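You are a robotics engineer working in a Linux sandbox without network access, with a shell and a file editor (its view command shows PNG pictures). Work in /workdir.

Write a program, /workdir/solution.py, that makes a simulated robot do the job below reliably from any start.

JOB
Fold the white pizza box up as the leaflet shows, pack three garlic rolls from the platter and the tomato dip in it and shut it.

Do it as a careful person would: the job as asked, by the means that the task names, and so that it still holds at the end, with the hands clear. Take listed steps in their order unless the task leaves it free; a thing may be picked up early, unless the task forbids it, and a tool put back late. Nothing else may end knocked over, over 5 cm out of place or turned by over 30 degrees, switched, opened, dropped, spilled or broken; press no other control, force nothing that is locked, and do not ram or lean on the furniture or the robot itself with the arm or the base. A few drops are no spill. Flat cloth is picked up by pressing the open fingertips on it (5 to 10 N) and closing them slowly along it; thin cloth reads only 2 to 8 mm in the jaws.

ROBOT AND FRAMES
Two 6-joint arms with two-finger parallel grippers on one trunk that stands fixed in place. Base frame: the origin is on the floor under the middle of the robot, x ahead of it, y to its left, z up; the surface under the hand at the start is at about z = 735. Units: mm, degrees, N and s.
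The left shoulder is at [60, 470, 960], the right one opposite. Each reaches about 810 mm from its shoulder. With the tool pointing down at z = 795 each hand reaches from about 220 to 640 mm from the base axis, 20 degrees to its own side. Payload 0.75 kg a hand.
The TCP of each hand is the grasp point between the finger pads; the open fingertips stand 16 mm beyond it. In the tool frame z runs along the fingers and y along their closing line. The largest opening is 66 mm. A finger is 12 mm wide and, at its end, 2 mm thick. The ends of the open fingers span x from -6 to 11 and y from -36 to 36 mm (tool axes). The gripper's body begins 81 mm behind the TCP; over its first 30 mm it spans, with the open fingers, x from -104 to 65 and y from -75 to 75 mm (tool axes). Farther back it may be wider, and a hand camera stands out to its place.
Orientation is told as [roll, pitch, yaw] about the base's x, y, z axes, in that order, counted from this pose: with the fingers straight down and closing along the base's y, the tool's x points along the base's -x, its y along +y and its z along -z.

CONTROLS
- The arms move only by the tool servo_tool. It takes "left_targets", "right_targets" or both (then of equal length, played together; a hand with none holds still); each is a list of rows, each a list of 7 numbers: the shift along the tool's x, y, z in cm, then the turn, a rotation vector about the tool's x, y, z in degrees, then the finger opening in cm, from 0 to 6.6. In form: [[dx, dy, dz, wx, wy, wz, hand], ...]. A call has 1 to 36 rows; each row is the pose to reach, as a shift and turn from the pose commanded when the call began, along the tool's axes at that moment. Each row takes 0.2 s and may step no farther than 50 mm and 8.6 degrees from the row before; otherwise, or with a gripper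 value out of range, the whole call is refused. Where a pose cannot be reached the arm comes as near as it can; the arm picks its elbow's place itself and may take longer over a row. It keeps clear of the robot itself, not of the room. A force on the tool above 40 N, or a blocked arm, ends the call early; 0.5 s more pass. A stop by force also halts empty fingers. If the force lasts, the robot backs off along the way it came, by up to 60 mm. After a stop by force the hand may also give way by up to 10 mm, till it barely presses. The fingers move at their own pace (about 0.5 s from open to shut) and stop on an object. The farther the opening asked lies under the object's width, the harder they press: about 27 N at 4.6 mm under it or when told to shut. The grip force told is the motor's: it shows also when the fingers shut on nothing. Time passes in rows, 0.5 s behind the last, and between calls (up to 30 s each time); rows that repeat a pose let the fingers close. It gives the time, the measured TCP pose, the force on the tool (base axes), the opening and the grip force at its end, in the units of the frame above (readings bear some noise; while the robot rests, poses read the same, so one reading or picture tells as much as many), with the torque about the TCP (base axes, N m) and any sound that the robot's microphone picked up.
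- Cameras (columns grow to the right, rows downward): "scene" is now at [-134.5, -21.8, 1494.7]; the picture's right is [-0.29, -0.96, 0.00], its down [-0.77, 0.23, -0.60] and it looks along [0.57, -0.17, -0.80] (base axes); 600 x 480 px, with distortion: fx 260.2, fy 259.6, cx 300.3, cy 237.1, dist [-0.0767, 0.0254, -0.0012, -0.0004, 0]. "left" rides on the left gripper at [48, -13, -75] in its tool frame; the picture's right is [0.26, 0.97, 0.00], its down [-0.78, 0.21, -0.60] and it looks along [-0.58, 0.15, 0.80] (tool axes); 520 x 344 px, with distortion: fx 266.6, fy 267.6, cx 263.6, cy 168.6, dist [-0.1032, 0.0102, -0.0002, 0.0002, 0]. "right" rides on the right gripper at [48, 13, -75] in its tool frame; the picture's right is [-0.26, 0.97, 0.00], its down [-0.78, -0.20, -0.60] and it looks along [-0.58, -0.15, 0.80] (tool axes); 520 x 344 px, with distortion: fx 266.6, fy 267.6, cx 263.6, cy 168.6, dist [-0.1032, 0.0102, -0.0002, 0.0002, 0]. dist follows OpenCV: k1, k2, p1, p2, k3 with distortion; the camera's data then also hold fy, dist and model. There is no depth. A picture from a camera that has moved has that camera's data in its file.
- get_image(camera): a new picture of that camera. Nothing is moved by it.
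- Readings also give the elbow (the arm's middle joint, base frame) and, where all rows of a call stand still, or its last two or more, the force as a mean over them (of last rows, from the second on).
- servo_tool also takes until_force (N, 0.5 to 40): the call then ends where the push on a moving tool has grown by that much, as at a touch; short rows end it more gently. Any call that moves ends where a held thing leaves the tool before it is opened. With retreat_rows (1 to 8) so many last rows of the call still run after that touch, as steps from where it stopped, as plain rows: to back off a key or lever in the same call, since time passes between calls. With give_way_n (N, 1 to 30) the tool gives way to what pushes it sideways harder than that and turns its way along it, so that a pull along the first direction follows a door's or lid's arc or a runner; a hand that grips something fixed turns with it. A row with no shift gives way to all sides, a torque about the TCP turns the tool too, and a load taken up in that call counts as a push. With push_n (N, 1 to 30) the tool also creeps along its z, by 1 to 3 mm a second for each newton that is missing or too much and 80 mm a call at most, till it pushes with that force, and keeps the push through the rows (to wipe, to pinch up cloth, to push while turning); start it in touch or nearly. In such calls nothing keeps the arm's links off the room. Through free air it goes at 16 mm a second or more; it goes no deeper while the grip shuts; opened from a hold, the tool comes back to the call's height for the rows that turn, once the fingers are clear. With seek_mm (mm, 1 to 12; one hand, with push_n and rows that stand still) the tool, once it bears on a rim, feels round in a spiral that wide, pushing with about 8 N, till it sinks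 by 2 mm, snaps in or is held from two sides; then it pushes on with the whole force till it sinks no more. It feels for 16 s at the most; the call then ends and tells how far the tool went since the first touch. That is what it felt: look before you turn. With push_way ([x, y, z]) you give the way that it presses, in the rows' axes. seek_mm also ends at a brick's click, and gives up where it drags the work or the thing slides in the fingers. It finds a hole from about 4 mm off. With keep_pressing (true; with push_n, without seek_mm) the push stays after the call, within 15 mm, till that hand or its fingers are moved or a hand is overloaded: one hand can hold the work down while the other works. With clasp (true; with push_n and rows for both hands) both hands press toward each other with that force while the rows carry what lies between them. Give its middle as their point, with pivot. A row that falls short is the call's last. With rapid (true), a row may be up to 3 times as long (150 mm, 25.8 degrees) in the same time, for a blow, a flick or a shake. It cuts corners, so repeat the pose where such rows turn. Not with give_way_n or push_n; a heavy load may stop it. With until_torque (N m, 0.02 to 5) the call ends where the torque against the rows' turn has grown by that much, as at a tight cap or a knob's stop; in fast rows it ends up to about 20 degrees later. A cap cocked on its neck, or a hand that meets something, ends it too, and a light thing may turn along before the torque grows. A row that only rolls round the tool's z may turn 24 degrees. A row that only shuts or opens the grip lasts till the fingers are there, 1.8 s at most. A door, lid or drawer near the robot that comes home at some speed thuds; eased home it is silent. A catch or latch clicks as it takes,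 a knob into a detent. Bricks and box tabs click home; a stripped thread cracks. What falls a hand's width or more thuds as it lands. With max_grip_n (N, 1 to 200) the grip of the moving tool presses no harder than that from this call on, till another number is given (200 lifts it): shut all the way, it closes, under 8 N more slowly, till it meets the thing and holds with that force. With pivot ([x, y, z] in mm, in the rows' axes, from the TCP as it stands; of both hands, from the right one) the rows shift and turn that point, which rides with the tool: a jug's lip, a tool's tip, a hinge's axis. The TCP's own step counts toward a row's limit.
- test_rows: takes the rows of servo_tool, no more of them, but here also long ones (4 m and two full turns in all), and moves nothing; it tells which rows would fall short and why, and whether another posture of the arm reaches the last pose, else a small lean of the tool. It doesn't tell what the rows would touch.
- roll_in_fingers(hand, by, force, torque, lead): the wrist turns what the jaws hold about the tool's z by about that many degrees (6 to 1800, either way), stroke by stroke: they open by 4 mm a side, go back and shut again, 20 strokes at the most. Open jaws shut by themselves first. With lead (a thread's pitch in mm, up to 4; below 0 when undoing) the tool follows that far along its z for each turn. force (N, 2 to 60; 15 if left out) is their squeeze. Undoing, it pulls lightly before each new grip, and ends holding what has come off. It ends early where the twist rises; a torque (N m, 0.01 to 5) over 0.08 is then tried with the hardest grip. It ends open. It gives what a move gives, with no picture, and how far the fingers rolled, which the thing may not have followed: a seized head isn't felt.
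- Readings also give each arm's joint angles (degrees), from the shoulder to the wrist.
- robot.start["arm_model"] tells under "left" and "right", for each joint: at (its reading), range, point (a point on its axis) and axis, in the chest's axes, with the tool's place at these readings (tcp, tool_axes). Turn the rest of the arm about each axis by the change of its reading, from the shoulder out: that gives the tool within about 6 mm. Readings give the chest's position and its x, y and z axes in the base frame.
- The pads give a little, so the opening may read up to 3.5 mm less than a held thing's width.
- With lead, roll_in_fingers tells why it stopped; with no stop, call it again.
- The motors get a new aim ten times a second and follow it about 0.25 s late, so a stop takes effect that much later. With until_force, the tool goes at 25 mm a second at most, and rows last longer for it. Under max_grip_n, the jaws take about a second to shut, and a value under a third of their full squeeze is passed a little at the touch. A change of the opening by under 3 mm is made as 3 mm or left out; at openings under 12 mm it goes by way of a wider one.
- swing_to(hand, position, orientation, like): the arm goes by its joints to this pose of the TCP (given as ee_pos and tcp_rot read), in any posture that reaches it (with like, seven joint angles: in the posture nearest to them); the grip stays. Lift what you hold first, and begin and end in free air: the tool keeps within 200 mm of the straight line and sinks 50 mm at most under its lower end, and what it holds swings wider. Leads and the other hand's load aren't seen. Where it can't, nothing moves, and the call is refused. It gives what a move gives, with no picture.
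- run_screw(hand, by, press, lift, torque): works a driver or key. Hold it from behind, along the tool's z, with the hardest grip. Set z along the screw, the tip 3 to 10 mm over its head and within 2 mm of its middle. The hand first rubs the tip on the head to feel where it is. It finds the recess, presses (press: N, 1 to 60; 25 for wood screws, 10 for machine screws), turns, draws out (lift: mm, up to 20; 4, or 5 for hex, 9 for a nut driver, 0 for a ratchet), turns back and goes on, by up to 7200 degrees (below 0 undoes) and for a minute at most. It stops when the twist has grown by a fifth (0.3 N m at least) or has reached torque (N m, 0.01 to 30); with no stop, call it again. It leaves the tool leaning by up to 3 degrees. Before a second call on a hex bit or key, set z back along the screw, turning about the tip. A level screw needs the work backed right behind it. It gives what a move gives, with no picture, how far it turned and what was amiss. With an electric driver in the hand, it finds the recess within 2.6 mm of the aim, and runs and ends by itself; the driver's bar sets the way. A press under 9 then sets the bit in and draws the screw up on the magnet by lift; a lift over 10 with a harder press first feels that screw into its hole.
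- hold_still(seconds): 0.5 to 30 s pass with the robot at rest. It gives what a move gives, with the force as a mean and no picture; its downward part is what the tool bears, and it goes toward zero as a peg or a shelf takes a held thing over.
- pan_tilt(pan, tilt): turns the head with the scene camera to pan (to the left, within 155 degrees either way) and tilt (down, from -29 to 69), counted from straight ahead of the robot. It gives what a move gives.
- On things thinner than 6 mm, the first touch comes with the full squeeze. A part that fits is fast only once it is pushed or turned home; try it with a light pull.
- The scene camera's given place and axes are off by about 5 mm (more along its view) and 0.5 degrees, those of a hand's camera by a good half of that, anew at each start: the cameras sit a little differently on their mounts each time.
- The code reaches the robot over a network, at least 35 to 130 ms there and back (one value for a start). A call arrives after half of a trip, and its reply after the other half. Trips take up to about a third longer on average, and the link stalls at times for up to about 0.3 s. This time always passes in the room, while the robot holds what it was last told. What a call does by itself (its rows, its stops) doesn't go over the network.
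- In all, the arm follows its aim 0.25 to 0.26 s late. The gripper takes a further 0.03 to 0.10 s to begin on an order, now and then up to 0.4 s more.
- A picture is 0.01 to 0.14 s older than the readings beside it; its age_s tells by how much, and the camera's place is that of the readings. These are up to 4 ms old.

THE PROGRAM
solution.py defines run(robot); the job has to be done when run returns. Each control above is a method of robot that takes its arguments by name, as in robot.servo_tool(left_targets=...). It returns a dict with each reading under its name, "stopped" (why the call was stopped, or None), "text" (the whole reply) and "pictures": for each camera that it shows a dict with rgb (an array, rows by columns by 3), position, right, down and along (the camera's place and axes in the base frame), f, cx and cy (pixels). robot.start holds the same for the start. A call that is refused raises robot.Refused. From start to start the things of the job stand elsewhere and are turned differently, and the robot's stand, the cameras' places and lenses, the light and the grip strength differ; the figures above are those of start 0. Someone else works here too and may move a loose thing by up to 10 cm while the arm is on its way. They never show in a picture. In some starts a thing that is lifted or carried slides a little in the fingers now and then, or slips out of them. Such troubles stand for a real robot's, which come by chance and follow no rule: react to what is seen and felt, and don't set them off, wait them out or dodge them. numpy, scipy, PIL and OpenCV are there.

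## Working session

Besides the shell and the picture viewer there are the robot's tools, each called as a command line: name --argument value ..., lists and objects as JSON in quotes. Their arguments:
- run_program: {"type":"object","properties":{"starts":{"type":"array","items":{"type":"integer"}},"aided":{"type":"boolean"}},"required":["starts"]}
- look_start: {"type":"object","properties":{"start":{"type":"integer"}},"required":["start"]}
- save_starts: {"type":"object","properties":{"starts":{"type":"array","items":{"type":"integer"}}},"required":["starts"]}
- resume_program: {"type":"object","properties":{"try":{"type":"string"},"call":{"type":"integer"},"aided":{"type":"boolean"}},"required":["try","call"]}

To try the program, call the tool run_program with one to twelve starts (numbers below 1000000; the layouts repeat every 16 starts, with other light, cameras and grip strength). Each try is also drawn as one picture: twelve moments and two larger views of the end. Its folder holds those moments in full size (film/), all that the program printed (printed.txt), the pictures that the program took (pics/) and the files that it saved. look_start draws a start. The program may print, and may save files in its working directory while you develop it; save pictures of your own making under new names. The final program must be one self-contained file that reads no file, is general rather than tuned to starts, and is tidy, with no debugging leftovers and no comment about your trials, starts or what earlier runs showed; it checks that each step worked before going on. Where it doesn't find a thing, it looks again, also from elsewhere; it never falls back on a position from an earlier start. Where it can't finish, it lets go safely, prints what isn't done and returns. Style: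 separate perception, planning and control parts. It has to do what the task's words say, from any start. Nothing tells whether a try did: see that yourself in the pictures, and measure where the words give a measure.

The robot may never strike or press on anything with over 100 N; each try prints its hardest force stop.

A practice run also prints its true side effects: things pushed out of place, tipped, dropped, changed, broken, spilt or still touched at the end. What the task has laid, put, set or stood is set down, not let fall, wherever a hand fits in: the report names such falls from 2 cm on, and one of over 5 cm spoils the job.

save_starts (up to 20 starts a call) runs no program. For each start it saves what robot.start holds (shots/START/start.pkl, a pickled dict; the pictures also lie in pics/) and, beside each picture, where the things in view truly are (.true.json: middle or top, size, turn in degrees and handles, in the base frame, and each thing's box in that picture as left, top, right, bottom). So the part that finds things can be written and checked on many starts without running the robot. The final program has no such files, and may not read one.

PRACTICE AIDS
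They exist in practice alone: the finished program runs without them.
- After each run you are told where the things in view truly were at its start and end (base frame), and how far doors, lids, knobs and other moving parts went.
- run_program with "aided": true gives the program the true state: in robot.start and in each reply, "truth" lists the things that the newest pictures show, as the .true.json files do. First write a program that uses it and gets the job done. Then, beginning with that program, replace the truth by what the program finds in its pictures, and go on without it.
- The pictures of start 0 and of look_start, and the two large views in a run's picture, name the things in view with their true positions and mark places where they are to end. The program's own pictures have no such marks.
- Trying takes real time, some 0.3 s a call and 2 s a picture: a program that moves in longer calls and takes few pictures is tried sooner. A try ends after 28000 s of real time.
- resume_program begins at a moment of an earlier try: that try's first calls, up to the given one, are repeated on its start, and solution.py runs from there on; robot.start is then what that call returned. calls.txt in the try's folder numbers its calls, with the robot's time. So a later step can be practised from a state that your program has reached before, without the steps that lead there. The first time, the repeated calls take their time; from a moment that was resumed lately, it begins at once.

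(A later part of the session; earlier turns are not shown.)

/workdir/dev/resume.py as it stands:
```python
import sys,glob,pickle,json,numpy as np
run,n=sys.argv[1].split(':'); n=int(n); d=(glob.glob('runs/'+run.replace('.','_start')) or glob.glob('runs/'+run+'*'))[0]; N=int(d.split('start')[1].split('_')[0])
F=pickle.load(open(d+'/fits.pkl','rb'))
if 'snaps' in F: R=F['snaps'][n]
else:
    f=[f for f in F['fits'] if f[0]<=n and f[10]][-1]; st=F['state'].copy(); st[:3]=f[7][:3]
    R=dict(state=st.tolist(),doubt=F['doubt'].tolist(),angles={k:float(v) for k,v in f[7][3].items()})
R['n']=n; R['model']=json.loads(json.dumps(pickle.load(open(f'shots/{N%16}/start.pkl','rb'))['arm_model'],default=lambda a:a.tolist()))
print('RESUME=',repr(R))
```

```bash
cd /workdir; wc -l src/*.py; cat mk.sh
```

```text
   85 src/a_geom.py
   99 src/b_model.py
  351 src/c_vision.py
   54 src/c_wares.py
  128 src/e_track.py
  259 src/f_plan.py
  210 src/g_arm.py
  611 src/h_job.py
 1797 total
# sh mk.sh START|RUN:CALL|- xN : solution.py = src + harness + experiment, then a dry run
s=$1; shift; cat src/*.py dev/harness.py $(for x in "$@"; do echo dev/$x.py; done) > solution.py
case $s in *:*) python3 dev/resume.py $s >> solution.py;; esac
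[ "$s" = "-" ] || python3 dev/dry2.py $s
```

```bash
cd /workdir; cat src/h_job.py
```

```text
# ----------------------------------------------------------------------------------------------
# Control: the hands' skills
# ----------------------------------------------------------------------------------------------

class Failed(Exception):
    """A step could not be done."""


class Hands:
    """What all steps share: moving, holding down, looking, and bringing the box to a bench."""

    def __init__(self, robot, start):
        self.motion = Motion(robot, start)
        self.left, self.right = (self.motion.arms[name] for name in HANDS)
        self.tracker = Tracker(robot, self.motion.arms)
        self.play, self.move, self.insist, self.settle = self.motion.play, self.motion.move, self.motion.insist, self.motion.settle

    @property
    def box(self):
        return self.tracker.box

    def note(self, *words, **more):
        pass

    def rise(self, arm, height, opening=None):
        pose = arm.goal
        eased = [pose.but(force=pose.force / 2), pose.but(force=(0, 0, 0))] * bool(pose.force.any())
        self.insist(arm, [*eased, pose.but(UP * 8, force=(0, 0, 0)), pose.but(UP * height, opening, (0, 0, 0))], step=25)
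        self.tracker.expect(None, 4 * len(eased), len(eased))

    def park(self, arm):
        self.insist(arm, [PARKED[arm.name]])

    def press_down(self, arm, pose, force):
        """Hold the work down at `pose`, coming from above."""
        self.move(arm, [pose.but(UP * 90), pose.but(UP * 20)], max_grip_n=200)
        arm.anchor()
        self.move(arm, [pose, pose.but(force=-UP * force / 2)], step=10, hold=1)
        self.move(arm, [arm.pose.but(opening=pose.opening, force=-UP * force)])
        self.tracker.expect(None, 3, 1)
        self.note("hold", arm=arm)

    def inspect(self, arm, pose, creases=None, reach=0, otherwise=None):
        self.insist(arm, [pose], hold=1, swing=8)
        seen = self.tracker.look(arm.name, creases, reach, otherwise)
        self.note("inspect")
        return seen

    def locate(self, y=20.0, creases=None, heading=0.0, pitch=-15.0, otherwise=None):
        """Look down on the box with the left hand's camera; failing that from elsewhere, and after a search of the table."""
        for attempt, (turned, height) in enumerate(((0, 150), (-30, 190), (0, 170), (-45, 210))):
            box = self.box
            if attempt == 2:
                self.park(self.left)
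                self.tracker.find()
                self.note("find")
                box = self.box
            pose = watching(box.world((0, y, 0)), box.yaw + heading + turned, height, pitch)
            if self.inspect(self.left, pose, creases, 27 + 15 * attempt, otherwise):
                return
            self.tracker.expect(None, 10, 3)
        raise Failed("the box is not seen where and as it should be")

    def survey(self, start):
        """Find the blank, and learn each arm's errors from two views of it."""
        for name in HANDS:
            self.tracker.see_fingers(name, start["pictures"][name])
        self.tracker.expect(Box(*TRAY_BENCH[:2], 22))
        if not self.tracker.find(168, start["pictures"]["scene"]):
            self.play(**{name: [PARKED[name]] for name in HANDS})
            if not self.tracker.find(224):
                raise Failed("the blank was not found")
        self.note("scene")
        for heading, height in ((-50, 190), (-5, 130)):
            if not self.inspect(self.left, watching(self.box.world((0, 70, 0)), self.box.yaw / 2 + heading, height), reach=64):
                self.tracker.expect(None, 10, 3)
                self.locate(70, heading=heading - self.box.yaw / 2)
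        self.park(self.left)
        for heading, height in ((20, 170), (65, 110)):
            pose = watching(self.box.world((0, -220, 0)), heading, height, 5)
            if not self.inspect(self.right, pose, reach=72) and self.tracker.find():
                self.inspect(self.right, pose, reach=72)

    def slide(self, bench):
        """Slide the flat blank over the table, one hand pressed on its floor and one on its lid."""
        arms, goal = (self.left, self.right), Box(*bench)

        def hands(at, height=0.0):
            return on_floor(at, height), on_lid(at, height)

        def together(*stages, **options):
            return self.play(**{name: list(poses) for name, poses in zip(HANDS, zip(*stages))}, **options)

        def dragging(at):
            ways = [b.place - a.place for a, b in zip(hands(self.box), hands(goal))]
            return [pose.but(force=6 * way / max(np.linalg.norm(way), 10) - UP * 16) for pose, way in zip(hands(at), ways)]

        for _ in range(4):
            if is_at(self.box, bench, 10):
                break
            together([pose.but(opening=WIDE) for pose in hands(self.box, 100)], hold=1)
            for name in HANDS:
                self.tracker.look(name, reach=36)
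                self.note("over blank")
            at = aim = self.box
            together(hands(at, 20))
            for arm in arms:
                arm.anchor()
            together(hands(at), [pose.but(force=-UP * 16) for pose in hands(at)], step=10, hold=1)
            spots = [at.local(arm.pose.tip()) for arm in arms]
            for _ in range(4):
                last, aim = aim, Box(aim.x + goal.x - at.x, aim.y + goal.y - at.y, aim.yaw + goal.yaw - at.yaw)
                count = max(a.steps_to(b, 7, 2.5) for a, b in zip(hands(last), hands(aim)))
                went = together(*(dragging(each) for each in [last, *between(last, aim, count)]), hold=1)
                at = box_under(spots, [arm.pose.tip() for arm in arms])
                self.note("dragged %.0f %.0f %.0f" % (at.x, at.y, at.yaw))
                self.note("dragged", arm=self.right)
                if not went or is_at(at, bench, 6) or max(np.linalg.norm(arm.force) for arm in arms) > 34:
                    break
            stands = [arm.pose.but(opening=40) for arm in arms]
            together(stands, [pose.but(UP * 100) for pose in stands])
            self.tracker.expect(at, 12, 6)
            self.park(self.right)
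            self.locate(40, heading=-40)
        self.park(self.right)
        if not is_at(self.box, bench, 30):
            raise Failed("the blank could not be slid within reach")

    def carry(self, bench):
        """Take the tray by its near side wall and draw it to a bench."""
        arm = self.left
        for _ in range(4):
            self.locate(-20, pitch=-10)
            box = self.box
            if is_at(box, bench, 16):
                return
            goal = Box(*bench, box.angles)
            self.move(arm, [astride_side(box, 46, 110), astride_side(box, 46, 50)], swing=8)
            self.settle(arm, astride_side(box, 46, 42), 2.0, 1)
            self.move(arm, [astride_side(box, opening) for opening in (46, 20, 0)], step=14, hold=3, max_grip_n=200)
            self.note("pinch")
            way = [box, *between(box, goal, astride_side(box, 0).steps_to(astride_side(goal, 0), 16, 4))]
            if not self.move(arm, [astride_side(at, 0, 6) for at in way] + [astride_side(goal, 0, -2)], hold=1, carrying=True):
                goal = min(way, key=lambda at: np.linalg.norm(astride_side(at, 0).place - arm.pose.place))
            self.note("carried")
            self.insist(arm, [astride_side(goal, *row) for row in ((20, 0), (46, 0), (46, 50), (WIDE, 110))], step=20)
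            self.tracker.expect(goal, 8, 3)
        raise Failed("the box could not be brought within reach")

    def let_go(self):
        for arm in (self.left, self.right):
            self.move(arm, [arm.goal.but(opening=WIDE, force=(0, 0, 0))], hold=2)
            self.rise(arm, max(TABLE + 200 - arm.goal.tip()[2], 10))


class Folder(Hands):
    """The folds. A crease springs back by a good third, so each is bent well past where it is to stay."""

    def stroke(self, name):
        """Bend a crease further with one hand: one fingertip holds the parent down, the other takes the free edge."""
        arm, angle = self.left, self.box.angles[name]
        crease = Crease(self.box, name)
        reach = crease.length * cos_sin(angle)[0] + CARD / 2 * cos_sin(angle)[1]
        inset = 6.0 if name == "inner" else min(WIDE - reach - 5, 12)
        wide = min(WIDE, reach + inset + 9)
        level = -np.degrees(CARD / wide) if angle < 12 else 0.0
        low, closing = crease.length * cos_sin(angle)[1] + 12, angle > 24 and "wing" not in name
        self.move(arm, [crease.pose(inset, level, wide, low + 4)], step=15)
        self.settle(arm, crease.pose(inset, level, wide, low), 2.0, 1)
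        arm.anchor()
        press = 23.0
        self.move(arm, [crease.pose(inset, level, wide, height, -UP * force)
                        for height, force in ((16, 0), (6, 0), (0, 0), (0, 7), (0, press))], step=8, hold=1)
        self.note("down", crease, inset)
        crease.stand_at(arm.pose.tip(crease.inner), inset)

        def hold(lean, opening, squeeze=0.0, pull=2.0, share=1.0):
            force = -UP * press * share - crease.out * pull
            return crease.pose(inset, lean, opening, 0, force).but(opening=max(opening - squeeze, 0))

        def pressing(poses, **options):
            nonlocal press
            went = self.move(arm, poses, **options)
            press = float(np.clip(press + 0.7 * (27 - np.linalg.norm(arm.force)), 14, 32)) if went else 20.0
            return went

        def lift(leans, swing):
            for lean in leans:
                went = pressing([hold(lean, arm.reading.opening, 14)], swing=swing)
                self.note("lean %d p%d" % (lean, press), crease, inset)
                if not went or arm.grip < 3:
                    break
            return lean

        pressing([hold(level, reach + inset, 14, 0)], hold=4, max_grip_n=9 if angle < 3 else 13)
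        self.note("squeeze", crease, inset)
        if name == "inner":
            pressing([hold(level + 2, arm.reading.opening, 14)], swing=1, hold=1, max_grip_n=12)
            lean = lift(np.linspace(0, 36 - angle, 4)[1:], 1.8)
        elif angle < 3:
            pressing([hold(level + 2, arm.reading.opening, 14)], swing=1, hold=1, max_grip_n=15)
            lean = lift((12, 20, 28), 1.5)
        else:
            lean = lift((17,) if closing else (18, 36, 54), 3)
        reached = angle + lean + 3
        if closing:
            pressing([hold(lean, opening) for opening in np.linspace(arm.reading.opening, inset + 3, 8)[1:]], hold=2, max_grip_n=200)
            self.note("close", crease, inset)
            reached = 100
        easing = zip(np.linspace(arm.reading.opening, WIDE, 7), np.linspace(0.8, 0.4, 7))
        self.insist(arm, [hold(lean, opening, pull=0, share=share) for opening, share in easing], step=20)
        self.insist(arm, [hold(0, WIDE, pull=0, share=0.3), crease.pose(inset, 0, WIDE, 25), crease.pose(inset, 0, WIDE, 70)], step=20)
        self.tracker.expect(self.box.but({name: max(angle, set_after(reached))}), 8, 2)

    def ease_up(self, name, goal):
        """Work a flat panel up, stroke by stroke, till it stays at `goal` or more."""
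        for _ in range(7):
            if self.box.angles[name] >= goal:
                self.rise(self.left, 40)
                return
            crease = Crease(self.box, name)
            if np.linalg.norm(self.left.goal.tip() - crease.pose(6, 0, WIDE, 70).tip()) > 25:
                self.move(self.left, [crease.pose(6, 0, WIDE, 110), crease.pose(6, 0, WIDE, 60)], hold=1, swing=8)
                self.tracker.look("left")
                self.note("hover " + name)
            self.stroke(name)
            seen = self.tracker.look("left", {name: 12}, 20)
            self.note("set")
            if not seen:
                self.rise(self.left, 50)
                self.locate(0.7 * PANELS[name].hinge[1], {name: 15}, -50, -5)
        raise Failed(f"the {name} would not bend")

    def press_over(self, name):
        """Push a side wall or a wing that has been eased up right over, so that it springs back to upright."""
        arm, box = self.left, self.box
        start, strength = box.angles[name], 1.0 if "side" in name else 0.4
        first = outside_of(box, name, start, gap=9)
        self.insist(arm, [arm.goal.but(UP * max(TABLE + 115 - arm.goal.tip()[2], 0)), first.but(UP * (TABLE + 115 - first.tip()[2])),
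                          first.but(UP * 25)], swing=8)
        self.settle(arm, first, 2.0, 1)
        self.move(arm, [outside_of(box, name, angle, 5) for angle in np.linspace(start, 140, 15)], step=8, swing=4)
        self.note("push")
        for angle, force in ((152, 15), (161, 21), (165, 24), (168, 26), (171, 28)):
            went = self.move(arm, [outside_of(box, name, angle, force * strength)], step=6, hold=1)
            self.note("press")
            if not went or np.linalg.norm(arm.force) > max(25 * strength, 12):
                break
        self.move(arm, [arm.goal if went else outside_of(box, name, 161, 18 * strength)] * 10)
        self.note("dwell")
        back = [outside_of(box, name, angle, force * strength) for angle, force in ((158, 15), (145, 6), (130, 3), (115, 2), (100, 1), (88, 0))]
        clear = outside_of(box, name, 88, gap=6)
        self.insist(arm, [*back, clear, clear.but(UP * 70)], step=12)
        ears = {ear: -42 for ear, panel in PANELS.items() if panel.parent == name}
        self.tracker.expect(box.but({name: 92 if ears else 96, **ears}), 4, 1.5)

    def stand_up(self, names, eased, hold_at, view):
        """Fold two side walls or two wings upright."""
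        ears = {ear: 12 for ear, panel in PANELS.items() if panel.parent in names}
        for _ in range(3):
            for name in names:
                if self.box.angles[name] < eased - 6:
                    self.ease_up(name, eased)
            todo = [name for name in names[::-1] if self.box.angles[name] < 84]
            if not todo:
                return
            self.locate(hold_at / 2, None, *view)
            self.press_down(self.right, from_behind(self.box, hold_at), 25)
            self.tracker.look("left")
            for name in todo:
                self.press_over(name)
            self.rise(self.right, 110)
            self.park(self.right)
            self.locate(PANELS[names[0]].hinge[1], {**{name: 25 for name in todo}, **ears}, view[0] / 2, -27)
        if min(self.box.angles[name] for name in names) < 80:
            raise Failed(f"the {names[0]} and the {names[1]} would not stay up")

    def fold_sides(self):
        self.stand_up(("near side", "far side"), 38, -50, (-50, -5))

    def fold_wings_and_flap(self):
        self.stand_up(("near wing", "far wing"), 27, -283, (-70, 10))
        self.ease_up("flap", 44)

    def turn_ear(self, name):
        """Take an ear between the fingers, turn it well past square, and on the way back set its side wall upright."""
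        arm, box = self.left, self.box
        side, start = PANELS[name].parent, box.angles[name]
        stand = box.angles[side] - 4

        def at(*values, **more):
< truncated lines 294-321 >
....right, 90)

    def scoop_front(self):
        arm = self.left
        entry, over, back = scoop_path(self.box)
        self.move(arm, [entry[0].but(UP * 70), entry[0].but(UP * 12)])
        self.settle(arm, entry[0], 1.5, 2)
        for pose in entry[1:] + over:
            self.move(arm, [pose], step=6, swing=4)
            self.note("scoop")
        self.insist(arm, back, step=14)
        self.rise(arm, 50)
        self.tracker.expect(self.box.but({"front": 50, "top": 47, "inner": self.box.angles["inner"] + 4}), 2, 1)

    def roll_inner_wall(self):
        """Roll the inner wall over and pinch it home. Gives whether both of its tabs were heard to click."""
        arm, box, heard = self.left, self.box, self.motion.clicks
        path = roll_path(box)
        self.move(arm, [path[0].but(UP * 50), path[0].but(UP * 12)])
        self.settle(arm, path[0], 2.0, 2)
        for pose in path[1:]:
            self.move(arm, [pose], step=8, swing=4, max_grip_n=200)
            self.note("roll")
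        for height in (0, -3, 2):
            for thickness, opening in ((26, 26), (21, 19), (16, 10), (11, 0), (10, 0)):
                self.move(arm, [astride_front(box, thickness, opening, height)], hold=3)
                self.note("shut")
            if self.motion.clicks < heard + 2:
                self.move(arm, [astride_front(box, 10, 0, -4).but(force=-UP * 10)], step=3, hold=3)
                self.note("sink")
            if self.motion.clicks >= heard + 2:
                break
        self.move(arm, [astride_front(box, 10, 30)], hold=2)
        self.rise(arm, 110, WIDE)
        return self.motion.clicks >= heard + 2

    def fold_front(self):
        creases, home = {"front": 18, "top": 15, "inner": 10}, {"front": 90, "top": 91, "inner": 89}
        self.locate(110, {"inner": 6}, -20, -20)
        self.press_down(self.right, from_behind(self.box, -47), 26)
        self.tracker.look("left")
        locked = False
        for _ in range(4):
            if self.box.angles["top"] < 25:
                self.scoop_front()
                self.locate(100, creases, -20, -20)
                continue
            locked = self.roll_inner_wall()
            if locked:
                break
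            self.tracker.expect(self.box.but({"front": 52, "top": 52, "inner": 42}), 3, 1)
            self.locate(80, {name: 5 for name in creases}, -20, -25, home)
        if not locked and self.box.angles["front"] < 85:
            raise Failed("the tabs of the inner wall did not click in")
        self.rise(self.right, 110)
        self.park(self.right)
        self.tracker.expect(self.box.but({**home, **{name: 90 for name in PANELS if "side" in name or "front ear" in name}}), 3, 1)

    def raise_back(self):
        """Lift the lid by its flap, get under it, and push it up till the back wall stands; it sinks back part way."""
        arm = self.right
        for _ in range(3):
            self.press_down(self.left, on_front_wall(self.box), 22)
            if self.box.angles["back"] < 11:
                self.lift_lid()
            box, away = self.box, -self.box.axes[:, 1]

            def under(back, lid, lean, gap, force=0.0):
                return behind_lid(box, back, lid, 141, lean, gap, force, WIDE)

            first = under(12, 0, 52, 14)
            self.move(arm, [first.but(away * 50 + UP * 110), first.but(away * 50 + UP * 10), first])
            self.note("under", arm=arm)
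            self.move(arm, [under(*row, 1.5) for row in ((20, 4, 52, 10), (35, 8, 53, 6), (50, 9, 55, 2), (62, 10, 58, 0),
                                                        (75, 10, 61, 0), (88, 11, 64, 0), (90, 17, 64, 0))], step=14, hold=8)
            self.note("up", arm=arm)
            down = [under(*row) for row in ((75, 10, 61, 0), (60, 9, 58, 0), (45, 5, 55, 6), (34, 0, 52, 14))]
            self.insist(arm, [*down, down[-1].but(away * 80 + UP * 20)], step=22)
            self.rise(self.left, 90, WIDE)
            self.tracker.expect(box.but({"back": 37, "flap": box.angles["flap"] - 7}), 4, 2)
            self.park(arm)
            self.locate(-90, {"back": 14, "flap": 8}, -40, -5)
            if self.box.angles["back"] > 24:
                return
        raise Failed("the back wall would not rise")

    def lift_lid(self):
        arm = self.right
        self.move(arm, [astride_flap(self.box, 0, 46, height) for height in (120, 50)], hold=1)
        self.tracker.look("right")
        self.note("over flap", arm=arm)
        box = self.box
        self.settle(arm, astride_flap(box, 0, 46, 38), 2.0, 1)
        self.move(arm, [astride_flap(box, 0, opening) for opening in (46, 20, 0)], step=14, hold=3, max_grip_n=12)
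        self.note("pinch", arm=arm)
        if self.move(arm, [astride_flap(box, raised, 0) for raised in np.linspace(0, 60, 16)], hold=3, carrying=True):
            self.note("lifted", arm=arm)
            self.move(arm, [astride_flap(box, raised, 0) for raised in np.linspace(54, 19, 8)], carrying=True)
        held = arm.goal
        self.insist(arm, [held.but(opening=30), held.but(opening=46), held.but(-held.axes[:, 2] * 50, 46)], max_grip_n=200)
        self.note("let", arm=arm)

    def lower_lid(self):
        """Push the lid over till its wings are in, and leave it to the left hand."""
        left, right, box = self.left, self.right, self.box
        ahead = box.axes[:, 1]
        self.press_down(left, on_front_wall(box), 22)
        approach, over, low = lowering_path(box)
        self.move(right, approach, max_grip_n=200)
        self.note("behind", arm=right)
        self.move(right, over, step=12, hold=1)
        self.note("over", arm=right)
        held = left.goal.but(force=(0, 0, 0))
        self.insist(left, [held.but(force=-UP * 8), held, held.but(ahead * 40 + UP * 12), held.but(ahead * 90 + UP * 60, WIDE)], step=20)
        self.move(right, [low], step=8, hold=1)
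        self.note("low", arm=right)
        flap = box.angles["flap"]
        above = astride_flap_crease(box, 29, flap, gap=6)
        self.move(left, [above.but(UP * 70 + ahead * 30), above.but(UP * 30)])
        self.settle(left, above.but(UP * 20), 1.5, 1)
        self.move(left, [above, astride_flap_crease(box, 24, flap, gap=4)], step=8, hold=1)
        self.note("astride")

    def tuck_flap(self):
        """With the right hand as a stop behind the box, fold the flap in behind the front wall and press the lid flush."""
        left, right, box = self.left, self.right, self.box
        ahead, stop = box.axes[:, 1], behind_back_wall(box)
        self.move(right, [right.goal.but(UP * 12 - ahead * 10, force=(0, 0, 0)), stop.but(UP * 35 - ahead * 20), stop.but(-ahead * 12)], step=14)
        self.settle(right, stop, 1.0, 1)
        self.note("stop", arm=right)
        self.move(left, [astride_flap_crease(box, 24, flap, push=max(flap - 50, 0) / 20)
                         for flap in np.linspace(box.angles["flap"], 113, 13)[1:]], step=6, swing=4, hold=1, max_grip_n=200)
        self.note("flap")
        for ajar in (18, 12):
            self.move(left, [astride_flap_crease(box, ajar, 113, push=3)], step=6, hold=1)
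            self.note("tuck")
        rear = left.goal.tip(-1)
        self.move(left, [Pose.at_tip(rear, leaning(box, lean), opening, -1, -UP * 2) for lean, opening in ((16, 54), (6, 58))], step=6, swing=4)
        self.note("open")
        self.move(left, [on_shut_lid(box, 16, 2), on_shut_lid(box, 8, 3)], step=6, swing=4, until_force=14)
        self.note("press")
        if not self.motion.stopped:
            self.move(left, [on_shut_lid(box, 0, 8)], step=4, hold=10)
        self.note("press")
        self.rise(left, 100, WIDE)
        self.insist(right, [stop.but(UP * 20 - ahead * 30), stop.but(UP * 130 - ahead * 90)], step=20)
        self.park(right)

    def shut(self):
        for _ in range(3):
            self.lower_lid()
            self.tuck_flap()
            self.tracker.expect(self.box.but({"back": 89, "lid": 91, "flap": 89}), 4, 2)
            self.locate(0, {"lid": 5, "back": 3}, -40, -10, {"lid": 58, "flap": 55})
            if self.box.angles["back"] + self.box.angles["lid"] > 174:
                return
        raise Failed("the lid would not stay shut")


class Packer(Folder):
    """The packing."""

    def inventory(self):
        """From above the box: the food in it, in its frame, and the food elsewhere within reach."""
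        arm = self.right
        self.insist(arm, [over_slot(self.box, (20, 0, 150), 14, 150, WIDE)], hold=1, swing=8, max_grip_n=200)
        if not self.tracker.look("right", reach=18):
            self.park(arm)
            self.carry(PACK_BENCH)
            self.park(self.left)
        self.note("over box", arm=arm)
        view, box = self.tracker.view("scene"), self.box
        inside = {food: [box.local(place) for place in find_food(view, food, box.world((0, 0, 0)), 66, CARD)] for food in (ROLL, DIP)}
        return inside, {food: self.loose(view, food, vec(500, -250), 330) for food in (ROLL, DIP)}

    def loose(self, view, food, centre, reach):
        """The food of a kind that a view shows outside the box and within the right arm's reach."""
        def outside(place):
            x, y, _ = self.box.local(place)
            return (abs(x) > 95 or not -150 < y < 95) and 200 < np.linalg.norm((place - SHOULDER["right"])[:2]) < 760 and place[0] > 215
        return [place for place in find_food(view, food, centre, reach) if outside(place)]

    def sweep(self, food):
        """Search the table with the right hand's camera."""
        for x, y in ((420, -250), (600, -250), (580, -430), (380, -430), (560, -60)):
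            point = vec(x, y, TABLE)
            way = point - SHOULDER["right"]
            self.insist(self.right, [watching(point, np.degrees(np.arctan2(way[1], way[0])), 230, -10)], hold=1, swing=8)
            found = self.loose(self.tracker.view("right"), food, point, 180)
            if found:
                return found
        raise Failed(f"no further {food.name} was found")

    def pick(self, food, place):
        """Close in on a piece of food, picture by picture, and take it gently. Gives where it stood, or None."""
        arm = self.right
        self.move(arm, [over_food(place, 170, WIDE)], swing=8)
        height = 110
        for _ in range(5):
            self.move(arm, [over_food(place, height, WIDE)], hold=1)
            view = self.tracker.view("right")
            found = self.loose(view, food, place, 130)
            if not found:
                if height == 110:
                    return None
                height = 110
                continue
            nearest = min(found, key=lambda other: np.linalg.norm(other - place))
            ground = ground_under(view, nearest)
            pixel = view.project(nearest + UP * food.height)
            nearest = view.at_height(pixel, TABLE + ground + food.height)[0] - UP * food.height
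            moved, place = np.linalg.norm(nearest - place), nearest
            self.note("food %s moved %.0f" % (place.round(), moved), arm=arm)
            if height < 110 and moved < 14:
                break
            height = 45 if moved < 40 else 110
        else:
            return None
        self.settle(arm, over_food(place, 30, WIDE), 1.5, 2)
        self.move(arm, [over_food(place, 0, WIDE)], step=10, hold=1)
        self.move(arm, [over_food(place, 0, 0)], hold=6, max_grip_n=3)
        self.note("grip", arm=arm)
        if 30 < arm.reading.opening < 54 and self.move(arm, [over_food(place, 72, 0)], step=18, carrying=True):
            return place
        self.insist(arm, [arm.goal.but(opening=WIDE)], hold=2)
        return None

    def put(self, slot, pitch):
        """Set the food that the right hand holds down in the box."""
        arm = self.right
        if self.move(arm, [over_slot(self.box, slot, pitch, 76, 0)], step=22, hold=1, carrying=True) and arm.reading.opening > 25:
            seen = self.tracker.look("right", reach=18) or self.tracker.look("scene", reach=18) or self.tracker.find()
            self.note("over slot", arm=arm)
            box = self.box
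            if seen:
                self.settle(arm, over_slot(box, slot, pitch, 60, 0), 1.5, 2)
            self.move(arm, [over_slot(box, slot, pitch, -1, 0)], step=8, hold=1, carrying=True)
            self.note("down", arm=arm)
        released = arm.goal.but(UP, max(arm.reading.opening, 40) + 8)
        self.insist(arm, [released] * 3 + [released.but(UP * 60), released.but(UP * 100, WIDE)], step=15)
        self.tracker.expect(None, 4, 2)

    def pack(self):
        self.park(self.left)
        missed = []
        for _ in range(12):
            inside, outside = self.inventory()
            self.note("inside %s outside %s" % ([np.round(p[:2]).tolist() for f in inside for p in inside[f]], [len(outside[f]) for f in outside]))
            food = ROLL if len(inside[ROLL]) < 3 else None if inside[DIP] else DIP
            if food is None:
                self.park(self.right)
                return
            places = [place for place in outside[food] if all(np.linalg.norm(place - other) > 20 for other in missed)] or self.sweep(food)
            guess = max(places[:3 - len(inside[ROLL])] or places[:1], key=lambda place: place[0])
            place = self.pick(food, guess)
            if place is None:
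                missed.append(guess)
                self.rise(self.right, 90)
            else:
                pitch = pitch_for(place)
                self.put(free_slot(inside[ROLL] + inside[DIP]), max(pitch - 16, min(pitch + 8, 12)))
        raise Failed("the food could not all be packed")


# ----------------------------------------------------------------------------------------------
# The job
# ----------------------------------------------------------------------------------------------

def steps_of(worker, start):
    return [("find the blank", lambda: worker.survey(start)),
            ("slide it within reach", lambda: worker.slide(TRAY_BENCH)),
            ("fold the sides up", worker.fold_sides),
            ("fold the ears in", worker.fold_ears),
            ("fold the front wall and lock the inner wall", worker.fold_front),
            ("crease the wings and the flap", lambda: (worker.carry(LID_BENCH), worker.fold_wings_and_flap())),
            ("raise the back wall and the lid", lambda: (worker.carry(SHUT_BENCH), worker.raise_back())),
            ("pack the rolls and the dip", lambda: (worker.carry(PACK_BENCH), worker.pack())),
            ("shut the lid", lambda: (worker.carry(SHUT_BENCH), worker.shut()))]


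def run(robot):
    worker = Packer(robot, robot.start)
    steps = steps_of(worker, robot.start)
    for index, (_, step) in enumerate(steps):
        try:
            step()
        except (Failed, robot.Refused) as problem:
            worker.let_go()
            print(f"Stopped: {problem}. Not done: {'; '.join(name for name, _ in steps[index:])}.")
            return
    print("The box is folded, packed and shut.")
```

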